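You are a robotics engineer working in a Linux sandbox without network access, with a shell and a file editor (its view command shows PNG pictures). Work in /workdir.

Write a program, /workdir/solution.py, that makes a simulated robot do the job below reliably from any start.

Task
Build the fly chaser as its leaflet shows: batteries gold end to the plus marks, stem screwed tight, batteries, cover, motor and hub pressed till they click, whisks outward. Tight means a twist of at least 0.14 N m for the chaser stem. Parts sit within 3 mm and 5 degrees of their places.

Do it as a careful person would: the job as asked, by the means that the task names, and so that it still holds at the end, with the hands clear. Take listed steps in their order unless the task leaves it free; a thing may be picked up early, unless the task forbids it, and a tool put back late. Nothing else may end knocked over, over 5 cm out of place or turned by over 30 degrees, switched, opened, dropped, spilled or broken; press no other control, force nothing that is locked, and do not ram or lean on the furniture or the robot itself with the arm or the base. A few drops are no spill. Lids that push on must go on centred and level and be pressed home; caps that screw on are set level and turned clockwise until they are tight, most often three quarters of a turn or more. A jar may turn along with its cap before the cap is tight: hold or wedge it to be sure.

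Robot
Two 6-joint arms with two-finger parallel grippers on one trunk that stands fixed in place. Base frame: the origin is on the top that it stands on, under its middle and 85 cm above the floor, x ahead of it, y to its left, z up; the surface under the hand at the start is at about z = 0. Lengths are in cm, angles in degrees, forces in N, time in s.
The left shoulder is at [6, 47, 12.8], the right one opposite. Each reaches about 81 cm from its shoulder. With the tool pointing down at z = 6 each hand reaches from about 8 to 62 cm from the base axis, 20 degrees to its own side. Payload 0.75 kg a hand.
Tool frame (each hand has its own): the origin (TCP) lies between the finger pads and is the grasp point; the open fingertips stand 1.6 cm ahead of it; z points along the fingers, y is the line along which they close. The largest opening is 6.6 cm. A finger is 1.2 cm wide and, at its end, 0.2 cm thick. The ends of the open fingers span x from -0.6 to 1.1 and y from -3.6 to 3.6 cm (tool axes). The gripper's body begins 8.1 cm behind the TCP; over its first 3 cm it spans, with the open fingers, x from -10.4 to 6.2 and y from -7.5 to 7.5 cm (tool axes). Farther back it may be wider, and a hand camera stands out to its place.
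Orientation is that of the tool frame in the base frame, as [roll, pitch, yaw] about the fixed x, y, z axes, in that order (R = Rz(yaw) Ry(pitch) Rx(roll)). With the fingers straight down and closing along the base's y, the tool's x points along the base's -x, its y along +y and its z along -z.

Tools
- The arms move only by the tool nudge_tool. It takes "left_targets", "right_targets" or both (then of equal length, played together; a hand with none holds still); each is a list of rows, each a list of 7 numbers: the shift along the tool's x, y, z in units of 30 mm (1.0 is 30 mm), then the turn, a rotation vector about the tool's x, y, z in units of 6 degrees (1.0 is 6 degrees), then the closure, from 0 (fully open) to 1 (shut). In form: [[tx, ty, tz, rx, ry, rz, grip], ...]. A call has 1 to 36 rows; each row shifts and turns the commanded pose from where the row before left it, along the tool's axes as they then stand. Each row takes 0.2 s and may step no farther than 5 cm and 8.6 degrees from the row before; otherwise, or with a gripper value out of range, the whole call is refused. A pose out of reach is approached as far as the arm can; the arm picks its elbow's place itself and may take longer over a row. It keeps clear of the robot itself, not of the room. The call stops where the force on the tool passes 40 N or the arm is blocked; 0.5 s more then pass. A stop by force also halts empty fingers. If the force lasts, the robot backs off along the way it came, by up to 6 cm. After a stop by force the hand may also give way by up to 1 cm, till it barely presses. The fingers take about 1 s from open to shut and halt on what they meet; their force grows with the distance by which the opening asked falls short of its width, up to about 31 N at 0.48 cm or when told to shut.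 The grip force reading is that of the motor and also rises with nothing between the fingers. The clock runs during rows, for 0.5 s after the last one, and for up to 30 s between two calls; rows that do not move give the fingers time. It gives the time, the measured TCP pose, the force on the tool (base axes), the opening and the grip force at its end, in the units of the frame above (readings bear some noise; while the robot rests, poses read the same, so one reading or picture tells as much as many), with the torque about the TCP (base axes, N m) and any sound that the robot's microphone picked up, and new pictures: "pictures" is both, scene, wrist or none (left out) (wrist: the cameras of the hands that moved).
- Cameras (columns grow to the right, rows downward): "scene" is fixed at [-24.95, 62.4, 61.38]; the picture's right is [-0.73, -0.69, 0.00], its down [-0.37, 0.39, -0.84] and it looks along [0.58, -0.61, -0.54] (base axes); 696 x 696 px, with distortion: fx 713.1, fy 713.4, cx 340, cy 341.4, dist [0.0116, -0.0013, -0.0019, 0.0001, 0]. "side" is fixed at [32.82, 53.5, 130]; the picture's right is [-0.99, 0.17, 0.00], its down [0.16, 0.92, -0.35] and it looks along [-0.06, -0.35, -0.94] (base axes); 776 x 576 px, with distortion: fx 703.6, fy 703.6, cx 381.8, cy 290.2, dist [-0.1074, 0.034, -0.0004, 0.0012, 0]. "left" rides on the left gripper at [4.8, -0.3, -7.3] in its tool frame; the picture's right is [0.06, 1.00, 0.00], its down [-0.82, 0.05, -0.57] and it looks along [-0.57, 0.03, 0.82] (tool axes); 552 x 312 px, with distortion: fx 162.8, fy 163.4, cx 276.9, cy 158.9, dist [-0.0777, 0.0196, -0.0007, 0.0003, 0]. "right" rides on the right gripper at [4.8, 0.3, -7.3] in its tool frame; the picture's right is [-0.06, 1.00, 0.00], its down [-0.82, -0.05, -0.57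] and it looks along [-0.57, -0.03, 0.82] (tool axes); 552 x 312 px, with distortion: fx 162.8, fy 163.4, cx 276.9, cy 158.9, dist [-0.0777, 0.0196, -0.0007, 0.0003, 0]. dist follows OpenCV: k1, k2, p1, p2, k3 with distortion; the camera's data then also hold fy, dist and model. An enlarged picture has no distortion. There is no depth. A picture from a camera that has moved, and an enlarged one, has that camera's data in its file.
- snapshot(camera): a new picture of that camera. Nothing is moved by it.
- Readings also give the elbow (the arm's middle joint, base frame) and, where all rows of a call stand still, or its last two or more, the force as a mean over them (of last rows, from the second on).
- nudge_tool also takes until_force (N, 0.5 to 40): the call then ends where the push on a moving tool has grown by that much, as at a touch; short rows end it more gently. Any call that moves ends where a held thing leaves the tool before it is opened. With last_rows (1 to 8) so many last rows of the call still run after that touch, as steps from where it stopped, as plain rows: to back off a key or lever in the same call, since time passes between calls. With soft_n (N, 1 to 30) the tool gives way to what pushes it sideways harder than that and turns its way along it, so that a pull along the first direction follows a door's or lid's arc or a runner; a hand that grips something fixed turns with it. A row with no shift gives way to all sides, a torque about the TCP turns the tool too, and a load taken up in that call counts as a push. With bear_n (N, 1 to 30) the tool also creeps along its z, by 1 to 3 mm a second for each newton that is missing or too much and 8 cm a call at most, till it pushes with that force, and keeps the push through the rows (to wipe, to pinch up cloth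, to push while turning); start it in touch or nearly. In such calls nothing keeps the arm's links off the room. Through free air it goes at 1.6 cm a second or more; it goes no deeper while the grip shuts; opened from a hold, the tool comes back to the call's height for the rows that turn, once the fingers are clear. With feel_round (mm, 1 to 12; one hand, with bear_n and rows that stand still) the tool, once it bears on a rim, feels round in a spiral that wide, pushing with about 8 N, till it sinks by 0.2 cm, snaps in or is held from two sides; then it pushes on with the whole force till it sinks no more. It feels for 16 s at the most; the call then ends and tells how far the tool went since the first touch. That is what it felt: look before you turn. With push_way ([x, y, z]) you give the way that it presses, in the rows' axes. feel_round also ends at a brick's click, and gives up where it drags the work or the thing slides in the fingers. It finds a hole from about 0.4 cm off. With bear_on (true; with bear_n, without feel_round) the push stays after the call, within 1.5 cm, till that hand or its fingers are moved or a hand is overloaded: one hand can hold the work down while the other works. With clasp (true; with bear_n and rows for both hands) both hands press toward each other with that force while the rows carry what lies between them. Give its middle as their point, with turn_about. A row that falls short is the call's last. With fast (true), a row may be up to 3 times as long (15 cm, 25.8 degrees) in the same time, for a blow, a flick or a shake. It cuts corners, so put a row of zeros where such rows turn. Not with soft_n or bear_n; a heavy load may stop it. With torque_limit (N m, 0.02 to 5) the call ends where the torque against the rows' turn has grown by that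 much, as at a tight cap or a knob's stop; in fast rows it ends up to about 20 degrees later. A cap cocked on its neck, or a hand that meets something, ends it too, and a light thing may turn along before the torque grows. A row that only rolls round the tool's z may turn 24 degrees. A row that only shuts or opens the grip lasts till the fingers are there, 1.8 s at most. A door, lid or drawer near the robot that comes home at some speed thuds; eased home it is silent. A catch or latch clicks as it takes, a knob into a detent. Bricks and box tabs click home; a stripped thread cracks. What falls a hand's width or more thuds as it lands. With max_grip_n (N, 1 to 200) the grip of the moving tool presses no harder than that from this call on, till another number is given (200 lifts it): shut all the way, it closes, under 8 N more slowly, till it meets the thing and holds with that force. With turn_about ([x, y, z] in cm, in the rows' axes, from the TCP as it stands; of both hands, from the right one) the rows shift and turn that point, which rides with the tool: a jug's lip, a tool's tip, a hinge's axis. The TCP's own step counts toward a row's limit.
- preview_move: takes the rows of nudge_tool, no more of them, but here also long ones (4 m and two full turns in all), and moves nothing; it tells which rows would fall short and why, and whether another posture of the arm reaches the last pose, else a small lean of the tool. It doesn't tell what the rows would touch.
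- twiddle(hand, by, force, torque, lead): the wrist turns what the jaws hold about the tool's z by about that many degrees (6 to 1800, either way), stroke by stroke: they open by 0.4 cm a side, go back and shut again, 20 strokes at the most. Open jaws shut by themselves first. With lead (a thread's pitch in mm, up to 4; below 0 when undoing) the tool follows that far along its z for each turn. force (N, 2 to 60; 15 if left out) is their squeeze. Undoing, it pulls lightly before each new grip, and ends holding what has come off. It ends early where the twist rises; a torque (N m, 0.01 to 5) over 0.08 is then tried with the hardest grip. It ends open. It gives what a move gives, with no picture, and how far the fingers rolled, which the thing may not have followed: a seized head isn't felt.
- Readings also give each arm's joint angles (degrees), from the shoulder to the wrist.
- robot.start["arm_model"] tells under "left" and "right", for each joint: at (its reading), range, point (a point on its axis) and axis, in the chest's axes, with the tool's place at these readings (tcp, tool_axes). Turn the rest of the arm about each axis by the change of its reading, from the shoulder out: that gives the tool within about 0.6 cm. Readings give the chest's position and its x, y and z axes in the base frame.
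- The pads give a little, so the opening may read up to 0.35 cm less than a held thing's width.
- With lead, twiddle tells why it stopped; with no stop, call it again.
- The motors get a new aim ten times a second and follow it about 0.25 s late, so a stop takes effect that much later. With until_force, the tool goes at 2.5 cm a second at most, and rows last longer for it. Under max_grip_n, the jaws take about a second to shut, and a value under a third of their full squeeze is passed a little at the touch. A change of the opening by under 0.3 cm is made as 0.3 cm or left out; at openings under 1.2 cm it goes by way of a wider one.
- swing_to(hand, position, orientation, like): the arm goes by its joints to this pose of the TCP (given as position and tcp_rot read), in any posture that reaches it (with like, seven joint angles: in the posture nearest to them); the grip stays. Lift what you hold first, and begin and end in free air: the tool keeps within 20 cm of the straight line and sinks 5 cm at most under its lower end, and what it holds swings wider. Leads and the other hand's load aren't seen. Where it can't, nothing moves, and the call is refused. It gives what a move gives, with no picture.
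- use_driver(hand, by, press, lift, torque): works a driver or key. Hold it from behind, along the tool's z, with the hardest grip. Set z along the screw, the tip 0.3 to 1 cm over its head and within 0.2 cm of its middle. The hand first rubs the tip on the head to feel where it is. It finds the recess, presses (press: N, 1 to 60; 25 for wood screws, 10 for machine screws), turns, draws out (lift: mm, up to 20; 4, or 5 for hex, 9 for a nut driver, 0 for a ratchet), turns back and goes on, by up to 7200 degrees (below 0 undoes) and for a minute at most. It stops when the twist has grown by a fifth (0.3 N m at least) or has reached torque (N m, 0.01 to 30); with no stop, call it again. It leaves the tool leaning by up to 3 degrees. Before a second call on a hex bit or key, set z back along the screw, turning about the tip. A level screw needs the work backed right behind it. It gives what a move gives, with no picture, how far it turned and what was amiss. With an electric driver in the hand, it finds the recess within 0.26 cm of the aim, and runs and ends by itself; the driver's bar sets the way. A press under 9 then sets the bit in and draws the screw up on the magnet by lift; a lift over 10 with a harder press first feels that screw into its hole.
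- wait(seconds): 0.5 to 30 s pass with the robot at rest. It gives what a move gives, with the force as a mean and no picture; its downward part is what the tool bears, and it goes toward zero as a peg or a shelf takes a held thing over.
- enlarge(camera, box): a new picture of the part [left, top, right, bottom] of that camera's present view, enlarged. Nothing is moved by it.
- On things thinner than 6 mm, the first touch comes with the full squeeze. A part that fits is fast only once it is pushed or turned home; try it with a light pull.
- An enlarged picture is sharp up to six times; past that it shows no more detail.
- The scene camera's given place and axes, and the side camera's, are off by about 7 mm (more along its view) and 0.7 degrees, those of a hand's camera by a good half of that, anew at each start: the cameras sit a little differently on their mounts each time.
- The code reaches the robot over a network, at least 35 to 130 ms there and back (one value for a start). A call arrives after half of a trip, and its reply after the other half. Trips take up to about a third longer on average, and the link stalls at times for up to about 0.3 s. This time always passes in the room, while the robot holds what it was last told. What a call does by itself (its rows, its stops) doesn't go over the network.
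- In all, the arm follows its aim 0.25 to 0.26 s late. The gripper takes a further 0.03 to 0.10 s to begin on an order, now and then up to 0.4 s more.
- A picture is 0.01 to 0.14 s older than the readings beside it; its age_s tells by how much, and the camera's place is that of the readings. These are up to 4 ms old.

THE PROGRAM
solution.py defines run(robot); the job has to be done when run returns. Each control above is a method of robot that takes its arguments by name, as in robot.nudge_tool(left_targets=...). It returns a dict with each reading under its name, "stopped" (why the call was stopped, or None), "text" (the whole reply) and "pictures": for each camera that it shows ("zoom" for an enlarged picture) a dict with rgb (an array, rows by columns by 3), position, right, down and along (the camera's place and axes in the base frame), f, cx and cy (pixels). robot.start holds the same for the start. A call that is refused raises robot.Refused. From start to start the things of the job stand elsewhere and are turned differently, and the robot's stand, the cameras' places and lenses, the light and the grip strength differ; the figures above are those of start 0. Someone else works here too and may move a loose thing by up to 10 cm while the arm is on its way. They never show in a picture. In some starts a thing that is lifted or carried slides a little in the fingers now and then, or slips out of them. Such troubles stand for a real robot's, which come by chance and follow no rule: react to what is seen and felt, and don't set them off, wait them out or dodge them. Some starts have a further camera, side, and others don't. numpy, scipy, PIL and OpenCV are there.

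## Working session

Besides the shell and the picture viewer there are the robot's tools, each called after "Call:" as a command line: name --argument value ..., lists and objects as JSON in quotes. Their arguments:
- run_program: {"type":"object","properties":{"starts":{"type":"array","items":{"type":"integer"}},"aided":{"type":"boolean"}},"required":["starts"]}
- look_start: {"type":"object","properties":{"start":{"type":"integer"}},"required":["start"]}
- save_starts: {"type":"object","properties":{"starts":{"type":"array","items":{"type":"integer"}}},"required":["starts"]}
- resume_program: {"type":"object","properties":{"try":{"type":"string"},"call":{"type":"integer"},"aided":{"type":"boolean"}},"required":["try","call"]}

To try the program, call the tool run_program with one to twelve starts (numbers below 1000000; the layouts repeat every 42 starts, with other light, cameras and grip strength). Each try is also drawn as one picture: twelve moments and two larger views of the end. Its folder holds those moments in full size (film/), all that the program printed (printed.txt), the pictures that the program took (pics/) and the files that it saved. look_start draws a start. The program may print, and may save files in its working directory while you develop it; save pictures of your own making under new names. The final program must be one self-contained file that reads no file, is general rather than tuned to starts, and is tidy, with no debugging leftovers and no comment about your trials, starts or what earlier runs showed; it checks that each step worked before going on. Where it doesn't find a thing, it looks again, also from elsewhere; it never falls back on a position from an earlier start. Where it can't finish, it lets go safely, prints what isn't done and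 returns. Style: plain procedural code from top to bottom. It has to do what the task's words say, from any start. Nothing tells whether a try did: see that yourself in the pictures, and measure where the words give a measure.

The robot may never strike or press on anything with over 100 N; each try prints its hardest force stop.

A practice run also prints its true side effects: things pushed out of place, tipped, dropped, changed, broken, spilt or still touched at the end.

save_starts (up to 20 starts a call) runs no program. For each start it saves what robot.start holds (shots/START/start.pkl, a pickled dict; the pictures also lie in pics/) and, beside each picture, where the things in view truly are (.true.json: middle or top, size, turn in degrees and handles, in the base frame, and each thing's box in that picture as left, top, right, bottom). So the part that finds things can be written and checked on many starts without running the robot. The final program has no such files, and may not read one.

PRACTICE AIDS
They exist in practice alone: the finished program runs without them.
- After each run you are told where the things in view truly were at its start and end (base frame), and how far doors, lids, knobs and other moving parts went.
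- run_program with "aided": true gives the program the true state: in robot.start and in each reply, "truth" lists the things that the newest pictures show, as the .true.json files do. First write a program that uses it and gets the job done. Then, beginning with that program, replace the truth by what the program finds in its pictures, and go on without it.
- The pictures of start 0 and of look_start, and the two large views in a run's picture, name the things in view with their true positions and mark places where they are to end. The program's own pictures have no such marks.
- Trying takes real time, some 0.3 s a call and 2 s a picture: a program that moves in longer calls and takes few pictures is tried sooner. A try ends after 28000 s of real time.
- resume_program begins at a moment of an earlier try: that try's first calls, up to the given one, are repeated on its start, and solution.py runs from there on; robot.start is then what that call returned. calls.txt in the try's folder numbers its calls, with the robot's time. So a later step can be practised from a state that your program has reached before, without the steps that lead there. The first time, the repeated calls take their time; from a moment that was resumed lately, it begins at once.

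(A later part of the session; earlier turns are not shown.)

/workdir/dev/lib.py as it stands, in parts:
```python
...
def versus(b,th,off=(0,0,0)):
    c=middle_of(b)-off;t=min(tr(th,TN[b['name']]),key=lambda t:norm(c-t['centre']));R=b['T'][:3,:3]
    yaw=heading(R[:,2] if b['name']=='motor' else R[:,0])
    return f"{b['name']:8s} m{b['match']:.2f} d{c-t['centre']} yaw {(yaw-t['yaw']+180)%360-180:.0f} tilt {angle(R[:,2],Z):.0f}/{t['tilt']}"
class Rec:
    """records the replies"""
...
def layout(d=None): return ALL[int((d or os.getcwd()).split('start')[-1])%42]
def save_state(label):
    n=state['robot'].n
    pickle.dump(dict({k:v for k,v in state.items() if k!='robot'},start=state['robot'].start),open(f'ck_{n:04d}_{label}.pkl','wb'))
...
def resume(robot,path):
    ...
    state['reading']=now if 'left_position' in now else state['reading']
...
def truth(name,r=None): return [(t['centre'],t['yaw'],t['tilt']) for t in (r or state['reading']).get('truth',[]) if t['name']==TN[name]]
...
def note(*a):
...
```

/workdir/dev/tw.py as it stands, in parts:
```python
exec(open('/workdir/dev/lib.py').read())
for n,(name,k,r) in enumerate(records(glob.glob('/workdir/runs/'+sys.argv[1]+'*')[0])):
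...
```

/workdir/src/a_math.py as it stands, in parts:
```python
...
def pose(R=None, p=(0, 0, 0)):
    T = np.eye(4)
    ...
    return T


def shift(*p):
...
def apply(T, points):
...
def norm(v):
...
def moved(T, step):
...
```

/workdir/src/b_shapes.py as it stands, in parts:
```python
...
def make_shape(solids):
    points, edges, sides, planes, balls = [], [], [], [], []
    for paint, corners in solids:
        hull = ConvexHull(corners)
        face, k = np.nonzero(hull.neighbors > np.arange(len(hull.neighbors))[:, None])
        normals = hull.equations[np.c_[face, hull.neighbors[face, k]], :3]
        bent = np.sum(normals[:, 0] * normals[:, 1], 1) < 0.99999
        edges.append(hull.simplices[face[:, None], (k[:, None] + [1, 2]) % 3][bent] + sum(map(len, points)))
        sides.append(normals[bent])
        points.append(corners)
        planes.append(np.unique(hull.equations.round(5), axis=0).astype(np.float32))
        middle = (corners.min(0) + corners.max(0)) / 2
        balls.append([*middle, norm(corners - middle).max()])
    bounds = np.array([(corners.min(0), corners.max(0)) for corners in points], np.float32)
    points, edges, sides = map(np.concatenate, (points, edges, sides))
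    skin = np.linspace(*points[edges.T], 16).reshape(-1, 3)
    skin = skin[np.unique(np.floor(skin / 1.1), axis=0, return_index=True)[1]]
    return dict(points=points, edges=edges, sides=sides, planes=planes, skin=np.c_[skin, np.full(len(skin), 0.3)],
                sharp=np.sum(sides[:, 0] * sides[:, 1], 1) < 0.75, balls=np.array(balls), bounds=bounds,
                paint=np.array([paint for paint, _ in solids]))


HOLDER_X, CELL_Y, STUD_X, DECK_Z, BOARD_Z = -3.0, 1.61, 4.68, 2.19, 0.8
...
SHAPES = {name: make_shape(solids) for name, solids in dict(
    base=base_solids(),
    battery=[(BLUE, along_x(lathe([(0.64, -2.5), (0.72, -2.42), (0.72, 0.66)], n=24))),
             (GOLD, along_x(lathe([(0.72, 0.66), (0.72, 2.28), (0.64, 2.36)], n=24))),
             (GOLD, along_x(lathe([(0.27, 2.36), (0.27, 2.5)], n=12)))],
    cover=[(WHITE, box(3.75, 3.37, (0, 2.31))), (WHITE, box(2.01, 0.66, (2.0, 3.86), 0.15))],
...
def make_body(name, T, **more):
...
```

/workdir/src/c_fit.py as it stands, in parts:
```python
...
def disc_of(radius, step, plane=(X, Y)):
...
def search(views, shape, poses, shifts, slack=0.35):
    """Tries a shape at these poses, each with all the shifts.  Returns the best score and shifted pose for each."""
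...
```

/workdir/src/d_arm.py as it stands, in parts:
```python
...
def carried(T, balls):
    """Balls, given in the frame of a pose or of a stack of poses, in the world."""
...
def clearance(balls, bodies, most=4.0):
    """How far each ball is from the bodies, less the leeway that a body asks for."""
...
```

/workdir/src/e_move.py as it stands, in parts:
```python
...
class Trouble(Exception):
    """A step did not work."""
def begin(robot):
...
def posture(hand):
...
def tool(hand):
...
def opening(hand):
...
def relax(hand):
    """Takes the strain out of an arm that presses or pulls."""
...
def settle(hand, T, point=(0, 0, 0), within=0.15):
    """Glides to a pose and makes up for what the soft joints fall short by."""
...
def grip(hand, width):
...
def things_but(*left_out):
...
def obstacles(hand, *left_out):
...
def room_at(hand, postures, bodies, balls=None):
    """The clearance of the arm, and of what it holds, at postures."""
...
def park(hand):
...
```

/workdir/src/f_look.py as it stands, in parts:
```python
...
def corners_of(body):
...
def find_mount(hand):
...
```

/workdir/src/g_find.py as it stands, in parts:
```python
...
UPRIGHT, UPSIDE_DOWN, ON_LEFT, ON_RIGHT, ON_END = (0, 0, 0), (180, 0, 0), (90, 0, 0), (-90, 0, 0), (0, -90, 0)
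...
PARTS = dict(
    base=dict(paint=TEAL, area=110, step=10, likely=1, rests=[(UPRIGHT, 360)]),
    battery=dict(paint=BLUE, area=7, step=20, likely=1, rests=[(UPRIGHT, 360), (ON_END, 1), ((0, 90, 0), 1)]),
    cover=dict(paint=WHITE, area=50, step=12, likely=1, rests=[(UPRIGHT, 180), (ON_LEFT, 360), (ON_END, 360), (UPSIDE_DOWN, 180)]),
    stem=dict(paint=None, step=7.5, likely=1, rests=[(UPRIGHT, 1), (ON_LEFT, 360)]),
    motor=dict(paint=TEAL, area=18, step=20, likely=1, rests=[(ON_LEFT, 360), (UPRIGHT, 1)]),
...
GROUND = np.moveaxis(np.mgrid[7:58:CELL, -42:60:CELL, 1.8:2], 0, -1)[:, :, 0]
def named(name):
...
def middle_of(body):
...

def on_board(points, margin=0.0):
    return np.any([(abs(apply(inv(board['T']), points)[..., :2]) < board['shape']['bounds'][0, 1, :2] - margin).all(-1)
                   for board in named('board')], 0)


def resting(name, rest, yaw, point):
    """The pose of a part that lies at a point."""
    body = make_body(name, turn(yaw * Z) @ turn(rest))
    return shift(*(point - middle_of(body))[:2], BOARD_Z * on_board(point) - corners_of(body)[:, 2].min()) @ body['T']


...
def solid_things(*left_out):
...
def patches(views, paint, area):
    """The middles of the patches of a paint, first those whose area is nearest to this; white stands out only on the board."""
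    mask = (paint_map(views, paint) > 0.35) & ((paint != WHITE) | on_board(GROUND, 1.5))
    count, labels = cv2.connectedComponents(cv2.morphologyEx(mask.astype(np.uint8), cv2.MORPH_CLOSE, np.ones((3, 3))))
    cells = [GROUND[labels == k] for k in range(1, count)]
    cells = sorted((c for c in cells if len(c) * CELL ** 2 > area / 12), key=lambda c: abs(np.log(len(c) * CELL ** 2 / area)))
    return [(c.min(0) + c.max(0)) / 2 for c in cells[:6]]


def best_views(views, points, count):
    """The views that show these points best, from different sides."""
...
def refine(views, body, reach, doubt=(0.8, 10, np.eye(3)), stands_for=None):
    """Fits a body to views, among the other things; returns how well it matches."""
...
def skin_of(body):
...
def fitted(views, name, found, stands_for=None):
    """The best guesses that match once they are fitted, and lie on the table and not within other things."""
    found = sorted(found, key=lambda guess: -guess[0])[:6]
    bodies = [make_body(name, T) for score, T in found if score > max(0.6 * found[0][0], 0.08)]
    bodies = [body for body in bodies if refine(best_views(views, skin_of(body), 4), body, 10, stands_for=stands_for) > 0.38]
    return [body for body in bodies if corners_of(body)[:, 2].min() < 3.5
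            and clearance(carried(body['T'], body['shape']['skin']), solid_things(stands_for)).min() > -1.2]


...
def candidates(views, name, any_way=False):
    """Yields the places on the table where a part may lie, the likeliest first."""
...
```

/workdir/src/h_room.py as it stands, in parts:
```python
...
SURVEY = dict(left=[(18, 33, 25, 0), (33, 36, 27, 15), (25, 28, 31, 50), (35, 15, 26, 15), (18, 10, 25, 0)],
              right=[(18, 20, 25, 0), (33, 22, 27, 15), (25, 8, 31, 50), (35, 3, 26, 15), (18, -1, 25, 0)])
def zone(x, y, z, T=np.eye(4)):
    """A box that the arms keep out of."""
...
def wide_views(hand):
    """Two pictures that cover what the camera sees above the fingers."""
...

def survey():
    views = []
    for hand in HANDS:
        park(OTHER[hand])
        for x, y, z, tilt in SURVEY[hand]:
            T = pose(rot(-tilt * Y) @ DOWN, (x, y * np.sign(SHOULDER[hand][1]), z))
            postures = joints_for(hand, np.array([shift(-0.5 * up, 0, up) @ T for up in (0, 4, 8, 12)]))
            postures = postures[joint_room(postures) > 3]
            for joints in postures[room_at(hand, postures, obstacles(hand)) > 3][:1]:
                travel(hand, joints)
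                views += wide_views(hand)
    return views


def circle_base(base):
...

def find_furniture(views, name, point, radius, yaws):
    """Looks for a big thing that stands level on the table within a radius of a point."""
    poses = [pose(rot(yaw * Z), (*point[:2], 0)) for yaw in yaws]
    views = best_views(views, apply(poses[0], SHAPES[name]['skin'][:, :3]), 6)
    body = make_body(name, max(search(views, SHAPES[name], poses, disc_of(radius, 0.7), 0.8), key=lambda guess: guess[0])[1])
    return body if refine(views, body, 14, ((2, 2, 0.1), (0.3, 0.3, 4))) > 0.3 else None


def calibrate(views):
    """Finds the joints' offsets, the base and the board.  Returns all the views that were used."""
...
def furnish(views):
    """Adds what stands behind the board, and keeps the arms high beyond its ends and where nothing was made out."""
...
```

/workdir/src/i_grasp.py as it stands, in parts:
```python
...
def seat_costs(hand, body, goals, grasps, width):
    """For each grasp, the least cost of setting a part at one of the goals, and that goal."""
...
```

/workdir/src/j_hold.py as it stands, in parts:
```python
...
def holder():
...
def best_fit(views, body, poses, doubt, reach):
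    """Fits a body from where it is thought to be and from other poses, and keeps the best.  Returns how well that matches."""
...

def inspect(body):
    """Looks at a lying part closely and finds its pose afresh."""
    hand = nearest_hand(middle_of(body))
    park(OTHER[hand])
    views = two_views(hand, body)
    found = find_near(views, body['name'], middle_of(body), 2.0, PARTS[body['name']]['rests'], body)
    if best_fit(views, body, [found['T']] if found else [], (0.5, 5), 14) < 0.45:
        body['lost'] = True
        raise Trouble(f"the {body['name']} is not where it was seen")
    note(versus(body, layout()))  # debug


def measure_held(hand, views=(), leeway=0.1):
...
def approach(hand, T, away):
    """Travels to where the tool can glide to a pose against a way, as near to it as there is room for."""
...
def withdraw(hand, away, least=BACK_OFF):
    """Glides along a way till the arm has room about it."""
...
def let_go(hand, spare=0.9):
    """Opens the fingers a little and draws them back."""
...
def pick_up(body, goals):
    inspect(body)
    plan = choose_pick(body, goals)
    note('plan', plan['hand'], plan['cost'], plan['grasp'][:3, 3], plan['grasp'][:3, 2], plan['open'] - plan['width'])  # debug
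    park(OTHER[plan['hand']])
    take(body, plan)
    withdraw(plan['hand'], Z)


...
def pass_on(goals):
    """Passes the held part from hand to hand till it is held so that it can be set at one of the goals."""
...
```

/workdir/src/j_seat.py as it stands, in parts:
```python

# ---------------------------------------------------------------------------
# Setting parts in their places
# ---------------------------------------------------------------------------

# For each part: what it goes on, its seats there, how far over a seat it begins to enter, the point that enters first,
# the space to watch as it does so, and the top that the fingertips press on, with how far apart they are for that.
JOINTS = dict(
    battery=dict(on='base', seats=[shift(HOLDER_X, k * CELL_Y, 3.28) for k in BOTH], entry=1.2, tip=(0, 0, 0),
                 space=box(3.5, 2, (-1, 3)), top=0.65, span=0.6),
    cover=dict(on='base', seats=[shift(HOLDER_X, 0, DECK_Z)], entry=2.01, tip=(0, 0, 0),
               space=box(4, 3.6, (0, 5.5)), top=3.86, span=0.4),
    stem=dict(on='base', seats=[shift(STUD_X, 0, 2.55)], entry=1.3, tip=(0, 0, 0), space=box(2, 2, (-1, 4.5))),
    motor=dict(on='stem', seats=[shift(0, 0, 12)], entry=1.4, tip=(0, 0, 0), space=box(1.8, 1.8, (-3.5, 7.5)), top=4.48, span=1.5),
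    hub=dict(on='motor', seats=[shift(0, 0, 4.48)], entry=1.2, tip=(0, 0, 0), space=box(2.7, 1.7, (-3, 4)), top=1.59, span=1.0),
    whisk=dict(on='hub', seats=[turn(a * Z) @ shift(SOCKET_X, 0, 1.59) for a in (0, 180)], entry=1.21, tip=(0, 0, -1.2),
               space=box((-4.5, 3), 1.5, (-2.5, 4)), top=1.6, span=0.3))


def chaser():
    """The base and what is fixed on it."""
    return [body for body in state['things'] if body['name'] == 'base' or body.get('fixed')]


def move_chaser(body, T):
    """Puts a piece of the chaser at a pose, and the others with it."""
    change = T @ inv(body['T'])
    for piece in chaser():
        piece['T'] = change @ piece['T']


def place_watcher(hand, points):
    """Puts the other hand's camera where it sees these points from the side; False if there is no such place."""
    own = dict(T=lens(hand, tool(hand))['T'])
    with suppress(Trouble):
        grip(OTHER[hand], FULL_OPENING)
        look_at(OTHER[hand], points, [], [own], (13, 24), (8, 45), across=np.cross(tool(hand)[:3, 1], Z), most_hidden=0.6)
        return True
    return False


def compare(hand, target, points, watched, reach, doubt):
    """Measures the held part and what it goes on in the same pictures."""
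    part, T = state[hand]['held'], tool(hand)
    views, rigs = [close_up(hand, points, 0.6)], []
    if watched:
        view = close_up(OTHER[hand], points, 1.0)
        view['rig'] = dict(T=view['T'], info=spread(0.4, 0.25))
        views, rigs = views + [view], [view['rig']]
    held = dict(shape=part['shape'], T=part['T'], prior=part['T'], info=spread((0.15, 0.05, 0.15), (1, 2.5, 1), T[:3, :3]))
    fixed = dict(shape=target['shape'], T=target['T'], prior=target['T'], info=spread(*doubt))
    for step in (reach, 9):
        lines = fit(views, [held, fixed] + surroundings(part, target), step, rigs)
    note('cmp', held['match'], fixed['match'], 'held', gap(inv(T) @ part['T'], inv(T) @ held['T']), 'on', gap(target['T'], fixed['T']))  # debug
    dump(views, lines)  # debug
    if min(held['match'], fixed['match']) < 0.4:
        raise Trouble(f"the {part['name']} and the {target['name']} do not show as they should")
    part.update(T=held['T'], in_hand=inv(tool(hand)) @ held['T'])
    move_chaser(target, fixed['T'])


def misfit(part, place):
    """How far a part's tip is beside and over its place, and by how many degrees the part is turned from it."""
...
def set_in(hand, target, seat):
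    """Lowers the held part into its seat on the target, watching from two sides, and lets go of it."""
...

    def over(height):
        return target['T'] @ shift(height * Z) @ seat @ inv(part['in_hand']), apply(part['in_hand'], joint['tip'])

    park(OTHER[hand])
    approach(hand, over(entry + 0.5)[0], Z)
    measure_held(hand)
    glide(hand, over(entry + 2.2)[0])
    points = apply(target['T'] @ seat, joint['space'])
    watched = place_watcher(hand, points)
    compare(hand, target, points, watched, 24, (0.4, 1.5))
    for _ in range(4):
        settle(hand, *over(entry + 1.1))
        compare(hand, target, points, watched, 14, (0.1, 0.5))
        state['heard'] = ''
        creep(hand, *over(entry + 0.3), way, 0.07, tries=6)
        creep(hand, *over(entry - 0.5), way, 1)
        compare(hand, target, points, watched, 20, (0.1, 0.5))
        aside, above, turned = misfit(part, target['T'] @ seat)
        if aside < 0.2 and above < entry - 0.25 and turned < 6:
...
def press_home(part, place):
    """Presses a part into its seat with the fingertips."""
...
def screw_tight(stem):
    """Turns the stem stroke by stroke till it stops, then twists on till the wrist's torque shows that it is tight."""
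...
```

View /workdir/pics/a.jpg

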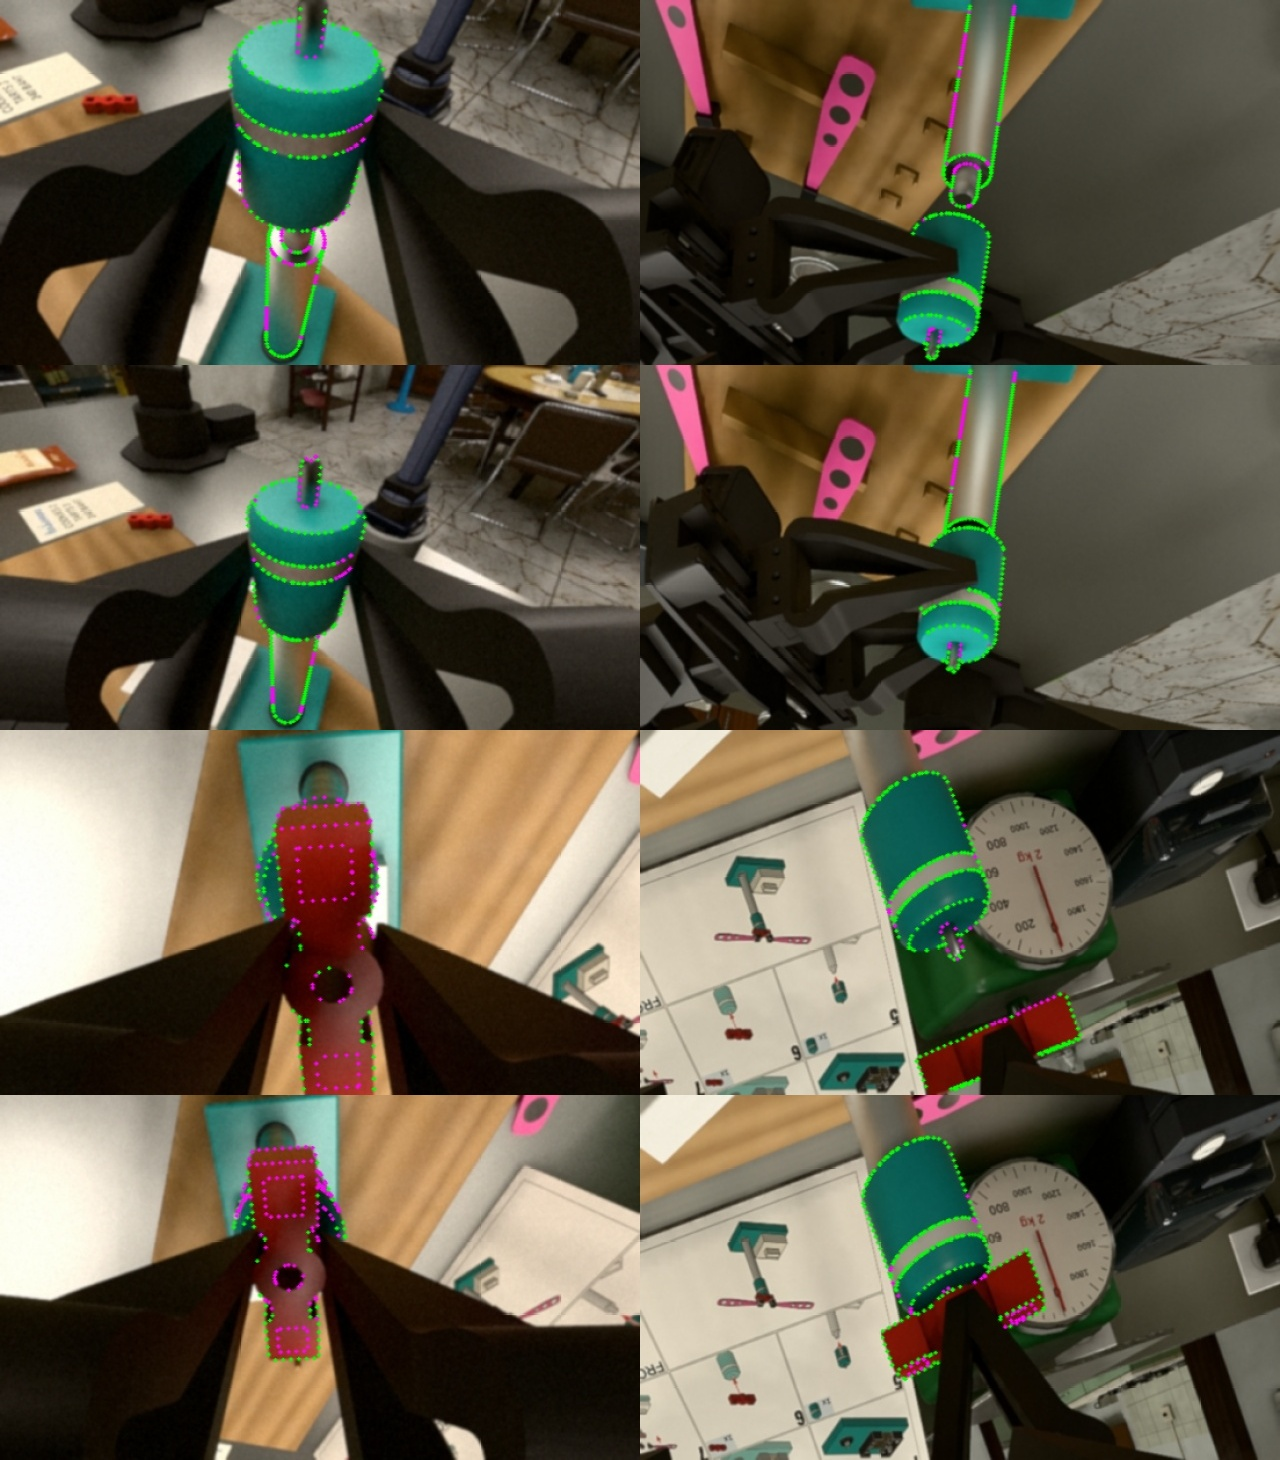

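```bash
cd /workdir; python - <<'E'
def sub(f,a,b,n=1):
    s=open(f).read();assert s.count(a)>=1,(f,a);open(f,'w').write(s.replace(a,b) if n==0 else s.replace(a,b,n))
sub('src/b_shapes.py',"return dict(points=points, edges=edges,","return dict(solids=solids, points=points, edges=edges,")
sub('src/g_find.py','''    return shift(*(point - middle_of(body))[:2], BOARD_Z * on_board(point) - corners_of(body)[:, 2].min()) @ body['T']''',
'''    level = BOARD_Z * lies_over('board', point) + DECK_Z * lies_over('base', point, 0.5) * (name != 'base')
    return shift(*(point - middle_of(body))[:2], level - corners_of(body)[:, 2].min()) @ body['T']''')
sub('src/g_find.py','''def on_board(points, margin=0.0):
    return np.any([(abs(apply(inv(board['T']), points)[..., :2]) < board['shape']['bounds'][0, 1, :2] - margin).all(-1)
                   for board in named('board')], 0)''','''def lies_over(name, points, margin=0.0):
    return np.any([(abs(apply(inv(body['T']), points)[..., :2]) < body['shape']['bounds'][0, 1, :2] - margin).all(-1)
                   for body in named(name)], 0)''')
sub('src/g_find.py',"on_board(GROUND, 1.5)","lies_over('board', GROUND, 1.5)")
sub('src/g_find.py',"corners_of(body)[:, 2].min() < 3.5","corners_of(body)[:, 2].min() < 5.5")
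sub('src/h_room.py','''def survey():
    views = []
    for hand in HANDS:
        park(OTHER[hand])
        for x, y, z, tilt in SURVEY[hand]:
            T = pose(rot(-tilt * Y) @ DOWN, (x, y * np.sign(SHOULDER[hand][1]), z))
''','''def survey():
    """Pictures of the whole table by the empty hands; after trouble they are taken from other places."""
    views = []
    for hand in [hand for hand in HANDS if state[hand]['held'] is None]:
        park(OTHER[hand])
        grip(hand, FULL_OPENING)
        for x, y, z, tilt in SURVEY[hand]:
            T = pose(rot(-tilt * Y) @ DOWN, (x, y * np.sign(SHOULDER[hand][1]), z))
            T = moved(T, min(state['doubt'], 3) * state['random'].uniform(-1, 1, 6) * [1, 1.5, 0, 2, 2, 10])
''')
sub('src/h_room.py','''def find_furniture(views, name, point, radius, yaws):
    """Looks for a big thing that stands level on the table within a radius of a point."""
    poses = [pose(rot(yaw * Z), (*point[:2], 0)) for yaw in yaws]
    views = best_views(views, apply(poses[0], SHAPES[name]['skin'][:, :3]), 6)
    body = make_body(name, max(search(views, SHAPES[name], poses, disc_of(radius, 0.7), 0.8), key=lambda guess: guess[0])[1])
    return''','''def slid_pose(views, body, radius, yaws):
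    """The likeliest pose of a big thing that may be slid within a radius, and turned by these yaws."""
    poses = [moved(body['T'], np.r_[0, 0, 0, yaw * Z]) for yaw in yaws]
    return max(search(views, body['shape'], poses, disc_of(radius, 0.7), 0.8), key=lambda guess: guess[0])[1]


def find_furniture(views, name, point, radius, yaws):
    """Looks for a big thing that stands level on the table near a point."""
    body = make_body(name, shift(*point[:2], 0))
    views = best_views(views, skin_of(body), 6)
    body['T'] = slid_pose(views, body, radius, yaws)
    return''')
sub('src/j_hold.py','''    if best_fit(views, body, [found['T']] if found else [], (0.5, 5), 14) < 0.45:
        body['lost'] = True
        raise Trouble(f"the {body['name']} is not where it was seen")
    note(versus(body, layout()))  # debug
''','''    if best_fit(views, body, [found['T']] if found else [], (0.5, 5), 14) < 0.45:
        body['lost'] = True
        raise Trouble(f"the {body['name']} is not where it was seen")
    note(versus(body, layout()))  # debug
    return views
''')
sub('src/j_hold.py',"    inspect(body)\n    plan = choose_pick","    plan = choose_pick")
open('src/j_hold.py','a').write('''

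def set_down(hand):
    """Lays the held part on a free place."""
    body, boards = state[hand]['held'], named('board')
    goals = [shift(0.3 * Z) @ resting(body['name'], rest, yaw, np.array([x, y, 0])) for rest, _ in PARTS[body['name']]['rests']
             for yaw, x, y in state['random'].uniform((0, 22, -26), (360, 40, 28), (80, 3)) if body['name'] != 'stem' or rest != UPRIGHT]
    skins = carried(np.array(goals), body['shape']['skin'])
    free = (clearance(skins, solid_things(body)).min(1) > 3) & (clearance(skins + [0, 0, 0.5, 0], boards).min(1) > 0)
    cost, goals = seat_costs(hand, body, np.array(goals)[free], inv(body['in_hand'])[None], body['width'])
    if np.isinf(cost[0]):
        raise Trouble(f"there is no place to lay the {body['name']} down")
    T = goals[0] @ inv(body['in_hand'])
    approach(hand, T, Z)
    settle(hand, T)
    let_go(hand)
''')
sub('src/j_seat.py','''    points = apply(target['T'] @ seat, joint['space'])
    watched = place_watcher(hand, points)
    compare(hand, target, points, watched, 24, (0.4, 1.5))
''','''    compare(hand, target, apply(target['T'] @ seat, joint['space']), False, 24, (0.3, 1))
    points = apply(target['T'] @ seat, joint['space'])
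    watched = place_watcher(hand, points)
    compare(hand, target, points, watched, 24, (0.4, 1.5))
''')
open('src/k_job.py','w').write('''

# ---------------------------------------------------------------------------
# The job
# ---------------------------------------------------------------------------

STEPS = [(name, seat) for name, joint in JOINTS.items() for seat in joint['seats']]


def find_missing(views, any_way):
    """Adds the parts that are not known yet; places where a part was sought in vain come last."""
    for name in ('whisk', 'whisk', 'battery', 'battery', 'motor', 'hub', 'cover', 'stem'):
        if len(named(name)) < len(JOINTS[name]['seats']):
            found = list(islice(candidates(views, name, any_way), 1 + len(state['empty'])))
            found.sort(key=lambda body: sum(norm(middle_of(body) - place) < 1.5 for place in state['empty']))
            state['things'] += found[:1]


def take_stock():
    """Calibrates the arms and finds the things on the table, keeping high above what is not known yet."""
    unknown = [zone((0, 90), 90, (0, 15)), zone((44, 90), 90, (0, 24)), zone((50, 90), 90, (0, 28))]
    state['things'] = [make_body('table', np.eye(4)), make_body('trunk', np.eye(4))] + unknown
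    for hand in HANDS:
        park(hand)
        find_mount(hand)
    views = calibrate(survey())
    state['things'] += furnish(views)
    find_missing(views, False)
    state['things'] = things_but(*unknown)


def look_again():
    """Surveys the table afresh and finds what has been moved or dropped."""
    for hand in HANDS:
        park(hand)
    base, known = named('base')[0], state['things']
    solids = [(paint, apply(inv(base['T']) @ piece['T'], corners)) for piece in chaser() for paint, corners in piece['shape']['solids']]
    whole = dict(name='base', shape=make_shape(solids), T=base['T'])
    state['things'] = known + [zone((0, 90), 90, (0, max(corners_of(whole)[:, 2].max(), 15)))]
    try:
        views = survey()
    finally:
        state['things'] = known
    state['things'] = things_but(*chaser())
    near = best_views(views, skin_of(whole), 5)
    match = best_fit(near, whole, [slid_pose(near, whole, 11, range(-40, 41, 8))], (0.6, 2), 14)
    state['things'] = known
    note('chaser', match, gap(base['T'], whole['T']))  # debug
    if match > 0.4:
        move_chaser(base, whole['T'])
    for body in things_but(*chaser(), *[state[hand]['held'] for hand in HANDS]):
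        if body['name'] in JOINTS and not body.get('lost') and not body.get('entered'):
            near = best_views(views, skin_of(body), 4)
            body['lost'] = bool(near) and refine(near, dict(body), 8, (0.3, 3), body) < 0.35
    state['things'] = [body for body in state['things'] if not body.get('lost')]
    find_missing(views, True)
    note('again', *[f"{b['name']}{middle_of(b).round()}{b.get('match', 0):.2f}" for b in state['things'] if b['name'] in JOINTS and not b.get('fixed')])  # debug


def back_out():
    """Takes the hands, the empty ones first, away from whatever they are near."""
    for hand in sorted(HANDS, key=lambda hand: state[hand]['held'] is not None):
        with suppress(Trouble):
            empty = state[hand]['held'] is None
            relax(hand)
            if empty and state[hand]['closure'] == 1:
                grip(hand, opening(hand) + 1)
            if room_at(hand, posture(hand), obstacles(hand)) < 2:
                withdraw(hand, -tool(hand)[:3, 2] if empty else Z)


def advance(part, target, seat):
    """Takes the next step with a part, by where it is: takes it, sets it in, or makes it fast."""
    if holder() is not None:
        return set_in(pass_on([target['T'] @ seat]), target, seat)
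    views, trial = inspect(part), dict(target)
    if norm(middle_of(part) - apply(target['T'] @ seat, JOINTS[part['name']]['tip'])) < 9:
        if refine(views, trial, 14, (0.3, 1), target) > 0.4:
            move_chaser(target, trial['T'])
    aside, above, turned = misfit(part, target['T'] @ seat)
    part['entered'] = aside < 0.3 and above < JOINTS[part['name']]['entry'] - 0.15 and turned < 10
    if not part['entered']:
        pick_up(part, [target['T'] @ seat])
    elif part['name'] == 'stem':
        screw_tight(part)
    elif part['name'] == 'whisk' and above < 0.2 and turned < 4.5:
        part['home'] = True
    else:
        press_home(part, target['T'] @ seat)


def next_part(name, place):
    """The loose part of a kind that is held, or else nearest to a place."""
    if holder() is not None:
        return state[holder()]['held']
    loose = [body for body in named(name) if not body.get('fixed')]
    if not loose:
        raise Trouble(f'the {name} is not in sight')
    return min(loose, key=lambda body: norm(middle_of(body) - place[:3, 3]))


def mount(name, seat):
    """Gets a part home in a seat; after trouble it backs out, looks again and tries other ways."""
    target, troubled = named(JOINTS[name]['on'])[0], False
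    state.update(doubt=0, empty=[])
    for _ in range(20):
        try:
            if troubled:
                back_out()
                if holder() is not None and state['doubt'] % 3 == 0:
                    with suppress(Trouble):
                        set_down(holder())
                look_again()
            troubled, part = False, next_part(name, target['T'] @ seat)
            advance(part, target, seat)
            save_state(name)  # debug
            if part.get('home'):
                part.update(fixed=True, T=min(target['T'] @ seat @ ALIKE[name], key=lambda T: norm(gap(T, part['T']))))
                note('HOME', name, truth(name))  # debug
                return
        except Trouble as trouble:
            print(f'{name}: {trouble}')
            note('TROUBLE', trouble)  # debug
            troubled, state['doubt'] = True, state['doubt'] + 1
            state['empty'] += [middle_of(body) for body in named(name) if body.get('lost')]
    raise Trouble(f'the {name} is not home')


def run(robot):
    begin(robot)
    left_to_do = [name for name, _ in STEPS]
    try:
        take_stock()
        save_state('stock')  # debug
        for name, seat in STEPS:
            mount(name, seat)
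            left_to_do.pop(0)
    except Trouble as trouble:
        print(f"Giving up: {trouble}. Not fitted: {', '.join(left_to_do)}.")
    back_out()
    with suppress(Trouble):
        if holder() is not None:
            set_down(holder())
    for hand in HANDS:
        with suppress(Trouble):
            park(hand)
''')
s=open('dev/lib.py').read()
s+='''
run_job=run
def go_on(robot,pat):
    """continues the job from a checkpoint"""
    resume(robot,glob.glob('/workdir/runs/'+pat)[0])
    for b in state['things']:
        if b.get('home') and not b.get('fixed'):
            on=named(JOINTS[b['name']]['on'])[0]
            b.update(fixed=True,T=min([T for s in JOINTS[b['name']]['seats'] for T in on['T']@s@ALIKE[b['name']]],key=lambda T:norm(gap(T,b['T']))))
    done=[b['name'] for b in state['things'] if b.get('fixed')]
    try:
        for name,seat in STEPS:
            if name in done:done.remove(name)
            else:mount(name,seat)
    except Trouble as e:print('gave up',e)
    back_out()
    for h in HANDS:park(h)
'''
open('dev/lib.py','w').write(s)
E
cat > solution.py <<'E'
exec(open('/workdir/dev/lib.py').read())
def run(robot): go_on(robot,'042_start18/ck_0631*')
E
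grep -n on_board src/*.py
```

```text
(no output)
```

Call:
resume_program --try "042_start18" --call 631 --aided true

```text
start 18: the program crashed; ended at 864 s after 194 calls; force stops 0; side effects: fly whisk1 is still touched; picture: runs/043_start18/film.png
truly, at the start (base frame, cm): fly chaser base middle [29.7, 2.5, 2.9], turned 115.0 degrees; pink fly whisk middle [32.2, 22.4, 2.4], turned -90.0 degrees; pink fly whisk middle [43.5, 20.4, 0.9], turned -70.0 degrees; chaser battery middle [23.1, 35.1, 0.7], turned -14.0 degrees; chaser battery middle [24.8, 21.6, 1.7], turned -89.0 degrees; battery cover middle [23.1, -15.7, 2.8], turned -27.0 degrees; chaser stem middle [37.7, -14.0, 7.5], turned 90.0 degrees; motor head middle [40.3, 5.4, 2.4], turned -134.0 degrees; red rotor hub middle [23.0, -24.9, 1.6], turned 140.0 degrees; market dial scale pan middle [62.9, 24.2, 20.3], slid to -0.0 (shut 0.0, open 1.6); cookie can lid middle [26.8, 39.2, 0.2], turned 93.0 degrees; market dial scale middle [62.6, 24.3, 8.5], turned -101.0 degrees; small parts board middle [32.2, 1.0, 1.6], turned -90.0 degrees; label printer roll cover middle [58.3, 42.0, 10.4], turned to -0.0 degrees (shut 0.0, open 100.0); label printer middle [53.2, 42.0, 5.1], turned -90.0 degrees; empty cookie can middle [27.0, 49.0, 5.0], turned 90.0 degrees
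truly, at the end (base frame, cm): fly chaser base middle [29.7, 2.5, 2.9], turned 115.0 degrees; pink fly whisk middle [31.2, -1.1, 21.6], turned -66.0 degrees; pink fly whisk middle [18.5, 37.6, 27.7], turned 180.0 degrees; battery cover middle [30.9, -0.2, 5.0], turned 115.0 degrees; chaser stem middle [27.7, 6.7, 10.1], turned 164.0 degrees; motor head middle [27.7, 6.8, 18.3], turned 30.0 degrees; red rotor hub middle [27.6, 6.8, 20.7], turned -66.0 degrees; empty cookie can middle [27.0, 49.0, 5.0], turned 90.0 degrees; cookie can lid middle [26.8, 39.3, 0.2], turned 92.0 degrees; cookie can lid middle [27.0, 60.0, 10.2], turned 90.0 degrees; order card middle [28.0, -37.0, 0.0], turned -90.0 degrees; wafer rolls bag middle [32.0, -53.9, 1.3]; label printer print button middle [51.0, 39.5, 7.8], slid to -0.0 (shut 0.0, open 0.2); cashew cookie middle [27.0, 60.0, 4.3], turned 90.0 degrees; full cookie can middle [27.0, 60.0, 5.0], turned 90.0 degrees; cashew cookie middle [27.0, 60.0, 3.4], turned 90.0 degrees
truly, parts that move: market dial scale pan slides from 0 (shut) to 16 (open) mm: -0 at the start, -0 to -0 on the way, -0 at the end; label printer roll cover turns from 0 (shut) to 100 (open) degrees: -0 at the start, -0 to -0 on the way, -0 at the end; label printer print button slides from 0 (shut) to 2 (open) mm: -0 at the start, -0 to -0 on the way, -0 at the end; impulse bag sealer press arm turns from -24 (shut) to 0 (open) degrees: -24 at the start, -24 to -24 on the way, -24 at the end; impulse bag sealer film dial turns from 0 (shut) to 90 (open) degrees: 0 at the start, 0 to 0 on the way, 0 at the end
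whisk: the whisk and the hub do not show as they should
Traceback (most recent call last):
  File "solution.py", line 2, in run
    def run(robot): go_on(robot,'042_start18/ck_0631*')
                    ~~~~~^^^^^^^^^^^^^^^^^^^^^^^^^^^^^^
  File "<string>", line 139, in go_on
  File "/workdir/src/k_job.py", line 113, in mount
    look_again()
    ~~~~~~~~~~^^
  File "/workdir/src/k_job.py", line 45, in look_again
    near = best_views(views, skin_of(whole), 5)
  File "/workdir/src/g_find.py", line 86, in best_views
    toward = np.array([view['T'][:3, 3] for view in views]) - np.mean(points, 0)
             ~~~~~~~~~~~~~~~~~~~~~~~~~~~~~~~~~~~~~~~~~~~~~~~^~~~~~~~~~~~~~~~~~~~
ValueError: operands could not be broadcast together with shapes (0,) (3,)
```

```bash
cd /workdir; cut -c1-220 runs/043_start18/log.txt
```

```text
640 hub      m0.82 d[-1.    0.21  0.05] yaw -1 tilt 1/0
640 misfit [-26.93  17.05 -19.31] 25.7
640 plan right 7.15 [0.55 0.   1.95] [-0.59  0.   -0.81] 1.8
646 hover 0.88 [-0.02 -0.05  0.05  0.59 -0.55 -0.18]
651 creep 191:3,-13 68:2,-2 38:3,-1 19:-2,1 [ 0.08  0.05 -0.03]
651 at [-0.11 -0.06  0.03 -0.52 -0.32  2.28]
652 shut 1.68 33.2
655 held 0.86 [-0.   -0.1  -0.08  0.18 -0.04  0.26]
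659 held 0.91 [ 0.03  0.01 -0.03  2.01  0.23  3.32]
662 cmp 0.88 0.82 held [-0.   -0.    0.02  0.06  0.02  0.16] on [-0.03  0.03 -0.05  0.2  -1.43  0.26]
668 cmp 0.87 0.79 held [-0.   -0.    0.    0.14 -0.09 -0.17] on [-0.03  0.02 -0.07 -0.41  0.01  0.16]
672 cmp 0.86 0.79 held [ 0.   -0.01  0.01  0.12  0.04 -0.01] on [-0.   -0.   -0.01 -0.   -0.04 -0.08]
674 creep 82:11,2 11:-2,-5 [-0.02 -0.04  0.11]
679 creep 69:0,-5 43:1,-2 30:2,1 26:-4,-7 16:-5,-2 [0.   0.   0.34]
682 cmp 0.84 0.81 held [ 0.   -0.01 -0.01  0.2  -0.04 -0.16] on [ 0.01 -0.04  0.03 -0.02  0.11 -0.07]
682 misfit [-0.04 -0.02  0.35] 0.96
689 creep 35:4,-2 14:4,-3 13:3,-4 13:4,-5 13:4,-7 12:4,-6 11:5,1 [ 0.05  0.03 -0.11]
689 push [ 0.05  0.03 -0.11 -0.19  1.2  -0.05] F[2. 2. 2.] defl[
702 hub      m0.67 d[ 3.3  31.72 19.49] yaw 154 tilt 3/0
702 misfit [0.04 0.06 0.13] 0.66
707 hover 0.61 [-0.04  0.02 -0.02  0.27  0.36 -0.09]
712 creep 180:2,9 87:5,7 52:0,-3 23:0,-2 [-0.02 -0.03  0.13]
712 at [ 0.03  0.   -0.13  1.02  0.37 -0.09]
712 misfit [0.08 0.09 0.12] 0.56
718 creep 42:0,0 32:-1,6 30:-1,3 30:-3,4 30:-2,1 29:-3,1 [-0.01 -0.02 -0.29]
718 push [-0.01 -0.02 -0.29  1.28  0.6  -0.16] F[ 2. -6. 12.] de
719 push [ 0.01 -0.06 -0.25  1.35  0.64 -0.15] F[ 4. -8. 18.] de
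720 nudge_tool {'heard': 'snap'}
720 push [-0.02 -0.05 -0.18  1.28  0.61 -0.27] F[-2.  2. 12.] de
722 HOME hub [([27.6, 6.7, 20.7], -66.0, 2)]
731 whisk    m0.87 d[-1.09  0.14  0.41] yaw -0 tilt 1/0
731 misfit [-21.    12.65 -19.09] 23.4
731 plan left 1.26 [0.2  0.   1.78] [ 0.  0. -1.] 1.8
737 hover 0.87 [ 0.01  0.06 -0.08 -0.01  0.25  0.1 ]
741 creep 183:-8,-1 61:-5,-3 40:-7,-5 [-0.01 -0.1   0.09]
741 at [-0.01  0.12 -0.09 -0.63 -0.76  0.36]
742 shut 1.29 33.0
746 held 0.84 [ 0.05 -0.    0.02 -0.24  0.09 -0.14]
751 held 0.9 [-0.05  0.02  0.08 -0.25 -0.27  0.12]
754 cmp 0.89 0.72 held [-0.08 -0.    0.19  0.31  2.94 -0.34] on [-0.07  0.09  0.    0.38  0.16  0.7 ]
761 cmp 0.79 0.76 held [ 0.14 -0.02 -0.22 -0.06 -0.93 -0.29] on [-0.   -0.02 -0.03 -0.03  0.7   0.02]
765 cmp 0.8 0.77 held [ 0.03 -0.01 -0.05  0.21 -0.45  0.01] on [-0.    0.02  0.    0.   -0.04 -0.04]
767 creep 84:6,1 35:6,0 [-0.02  0.04 -0.  ]
769 creep 80:-3,5 70:-11,1 [-0.03  0.01  0.13]
772 cmp 0.82 0.76 held [-0.01  0.01 -0.02  0.5  -1.12  0.41] on [ 0.02 -0.01  0.02 -0.38  0.01  0.06]
772 misfit [0.04 0.01 0.57] 0.76
774 creep 57:-3,3 41:-10,3 [-0.04  0.02 -0.04]
774 push [-0.04  0.02 -0.04  0.65 -0.36  0.3 ] F[  7. -16.   7.]
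787 whisk    m0.76 d[ -2.21 -23.29  19.22] yaw 24 tilt 1/0
787 misfit [0.11 0.01 0.06] 1.38
787 HOME whisk [([31.2, -1.1, 21.6], -66.0, 2), ([43.6, 20.4, 0.9], -69.0, 12)]
797 whisk    m0.73 d[-1.02  0.12  0.32] yaw 1 tilt 12/12
797 misfit [ 10.53 -20.14 -19.28] 167.42
797 plan left 0.81 [-0.2   0.    1.78] [ 0.  0. -1.] 1.8
802 hover 0.73 [ 0.04 -0.02 -0.09 -0.05 -0.08  0.17]
806 creep 183:-4,-4 161:-3,-5 40:5,5 [0.1  0.04 0.01]
806 at [-0.11 -0.05 -0.01  0.15 -0.01 -0.22]
807 shut 1.28 32.8
811 held 0.83 [ 0.02  0.15  0.03 -1.48  0.42 -0.  ]
817 held 0.79 [-0.09 -0.04  0.13  0.98 -2.19  0.25]
820 cmp 0.78 0.0 held [ 0.    0.02 -0.05  0.15 -0.72 -0.24] on [ 0.  0.  0. -0.  0.  0.]
820 TROUBLE the whisk and the hub do not show as they should
```

```bash
cd /workdir; cat >> dev/lib.py <<'E'
E
cat > dev/sub.py <<'E'
def sub(f,a,b,n=1):
    f='/workdir/src/'+f+'.py' if '/' not in f else f
    s=open(f).read();assert s.count(a)>=1,(f,a);open(f,'w').write(s.replace(a,b) if n==0 else s.replace(a,b,n))
E
python - <<'E'
exec(open('/workdir/dev/sub.py').read())
sub('j_seat',"    if min(held['match'], fixed['match']) < 0.4:","    if held['match'] < 0.4 or (fixed['match'] < 0.4 and (watched or fixed['seen'] > 60)):")
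sub('k_job',"""    state['things'] = known + [zone((0, 90), 90, (0, max(corners_of(whole)[:, 2].max(), 15)))]""",
"""    state['things'] = known + [zone((0, 90), 90, (0, 15)), zone(18, 18, (0, corners_of(whole)[:, 2].max()), shift(*base['T'][:2, 3], 0))]""")
sub('h_room',"""                views += wide_views(hand)
    return views""","""                views += wide_views(hand)
    if not views:
        raise Trouble('there is no room to look from')
    return views""")
E
ls runs/043_start18 | grep ck
```

```text
ck_0653_hub.pkl
ck_0693_hub.pkl
ck_0722_hub.pkl
ck_0743_whisk.pkl
ck_0778_whisk.pkl
ck_0787_whisk.pkl
ck_0808_whisk.pkl
```

```bash
cd /workdir; cat > solution.py <<'E'
exec(open('/workdir/dev/lib.py').read())
def run(robot): run_job(Rec(robot))
E
cp solution.py dev/full.py
```

```text
(no output)
```

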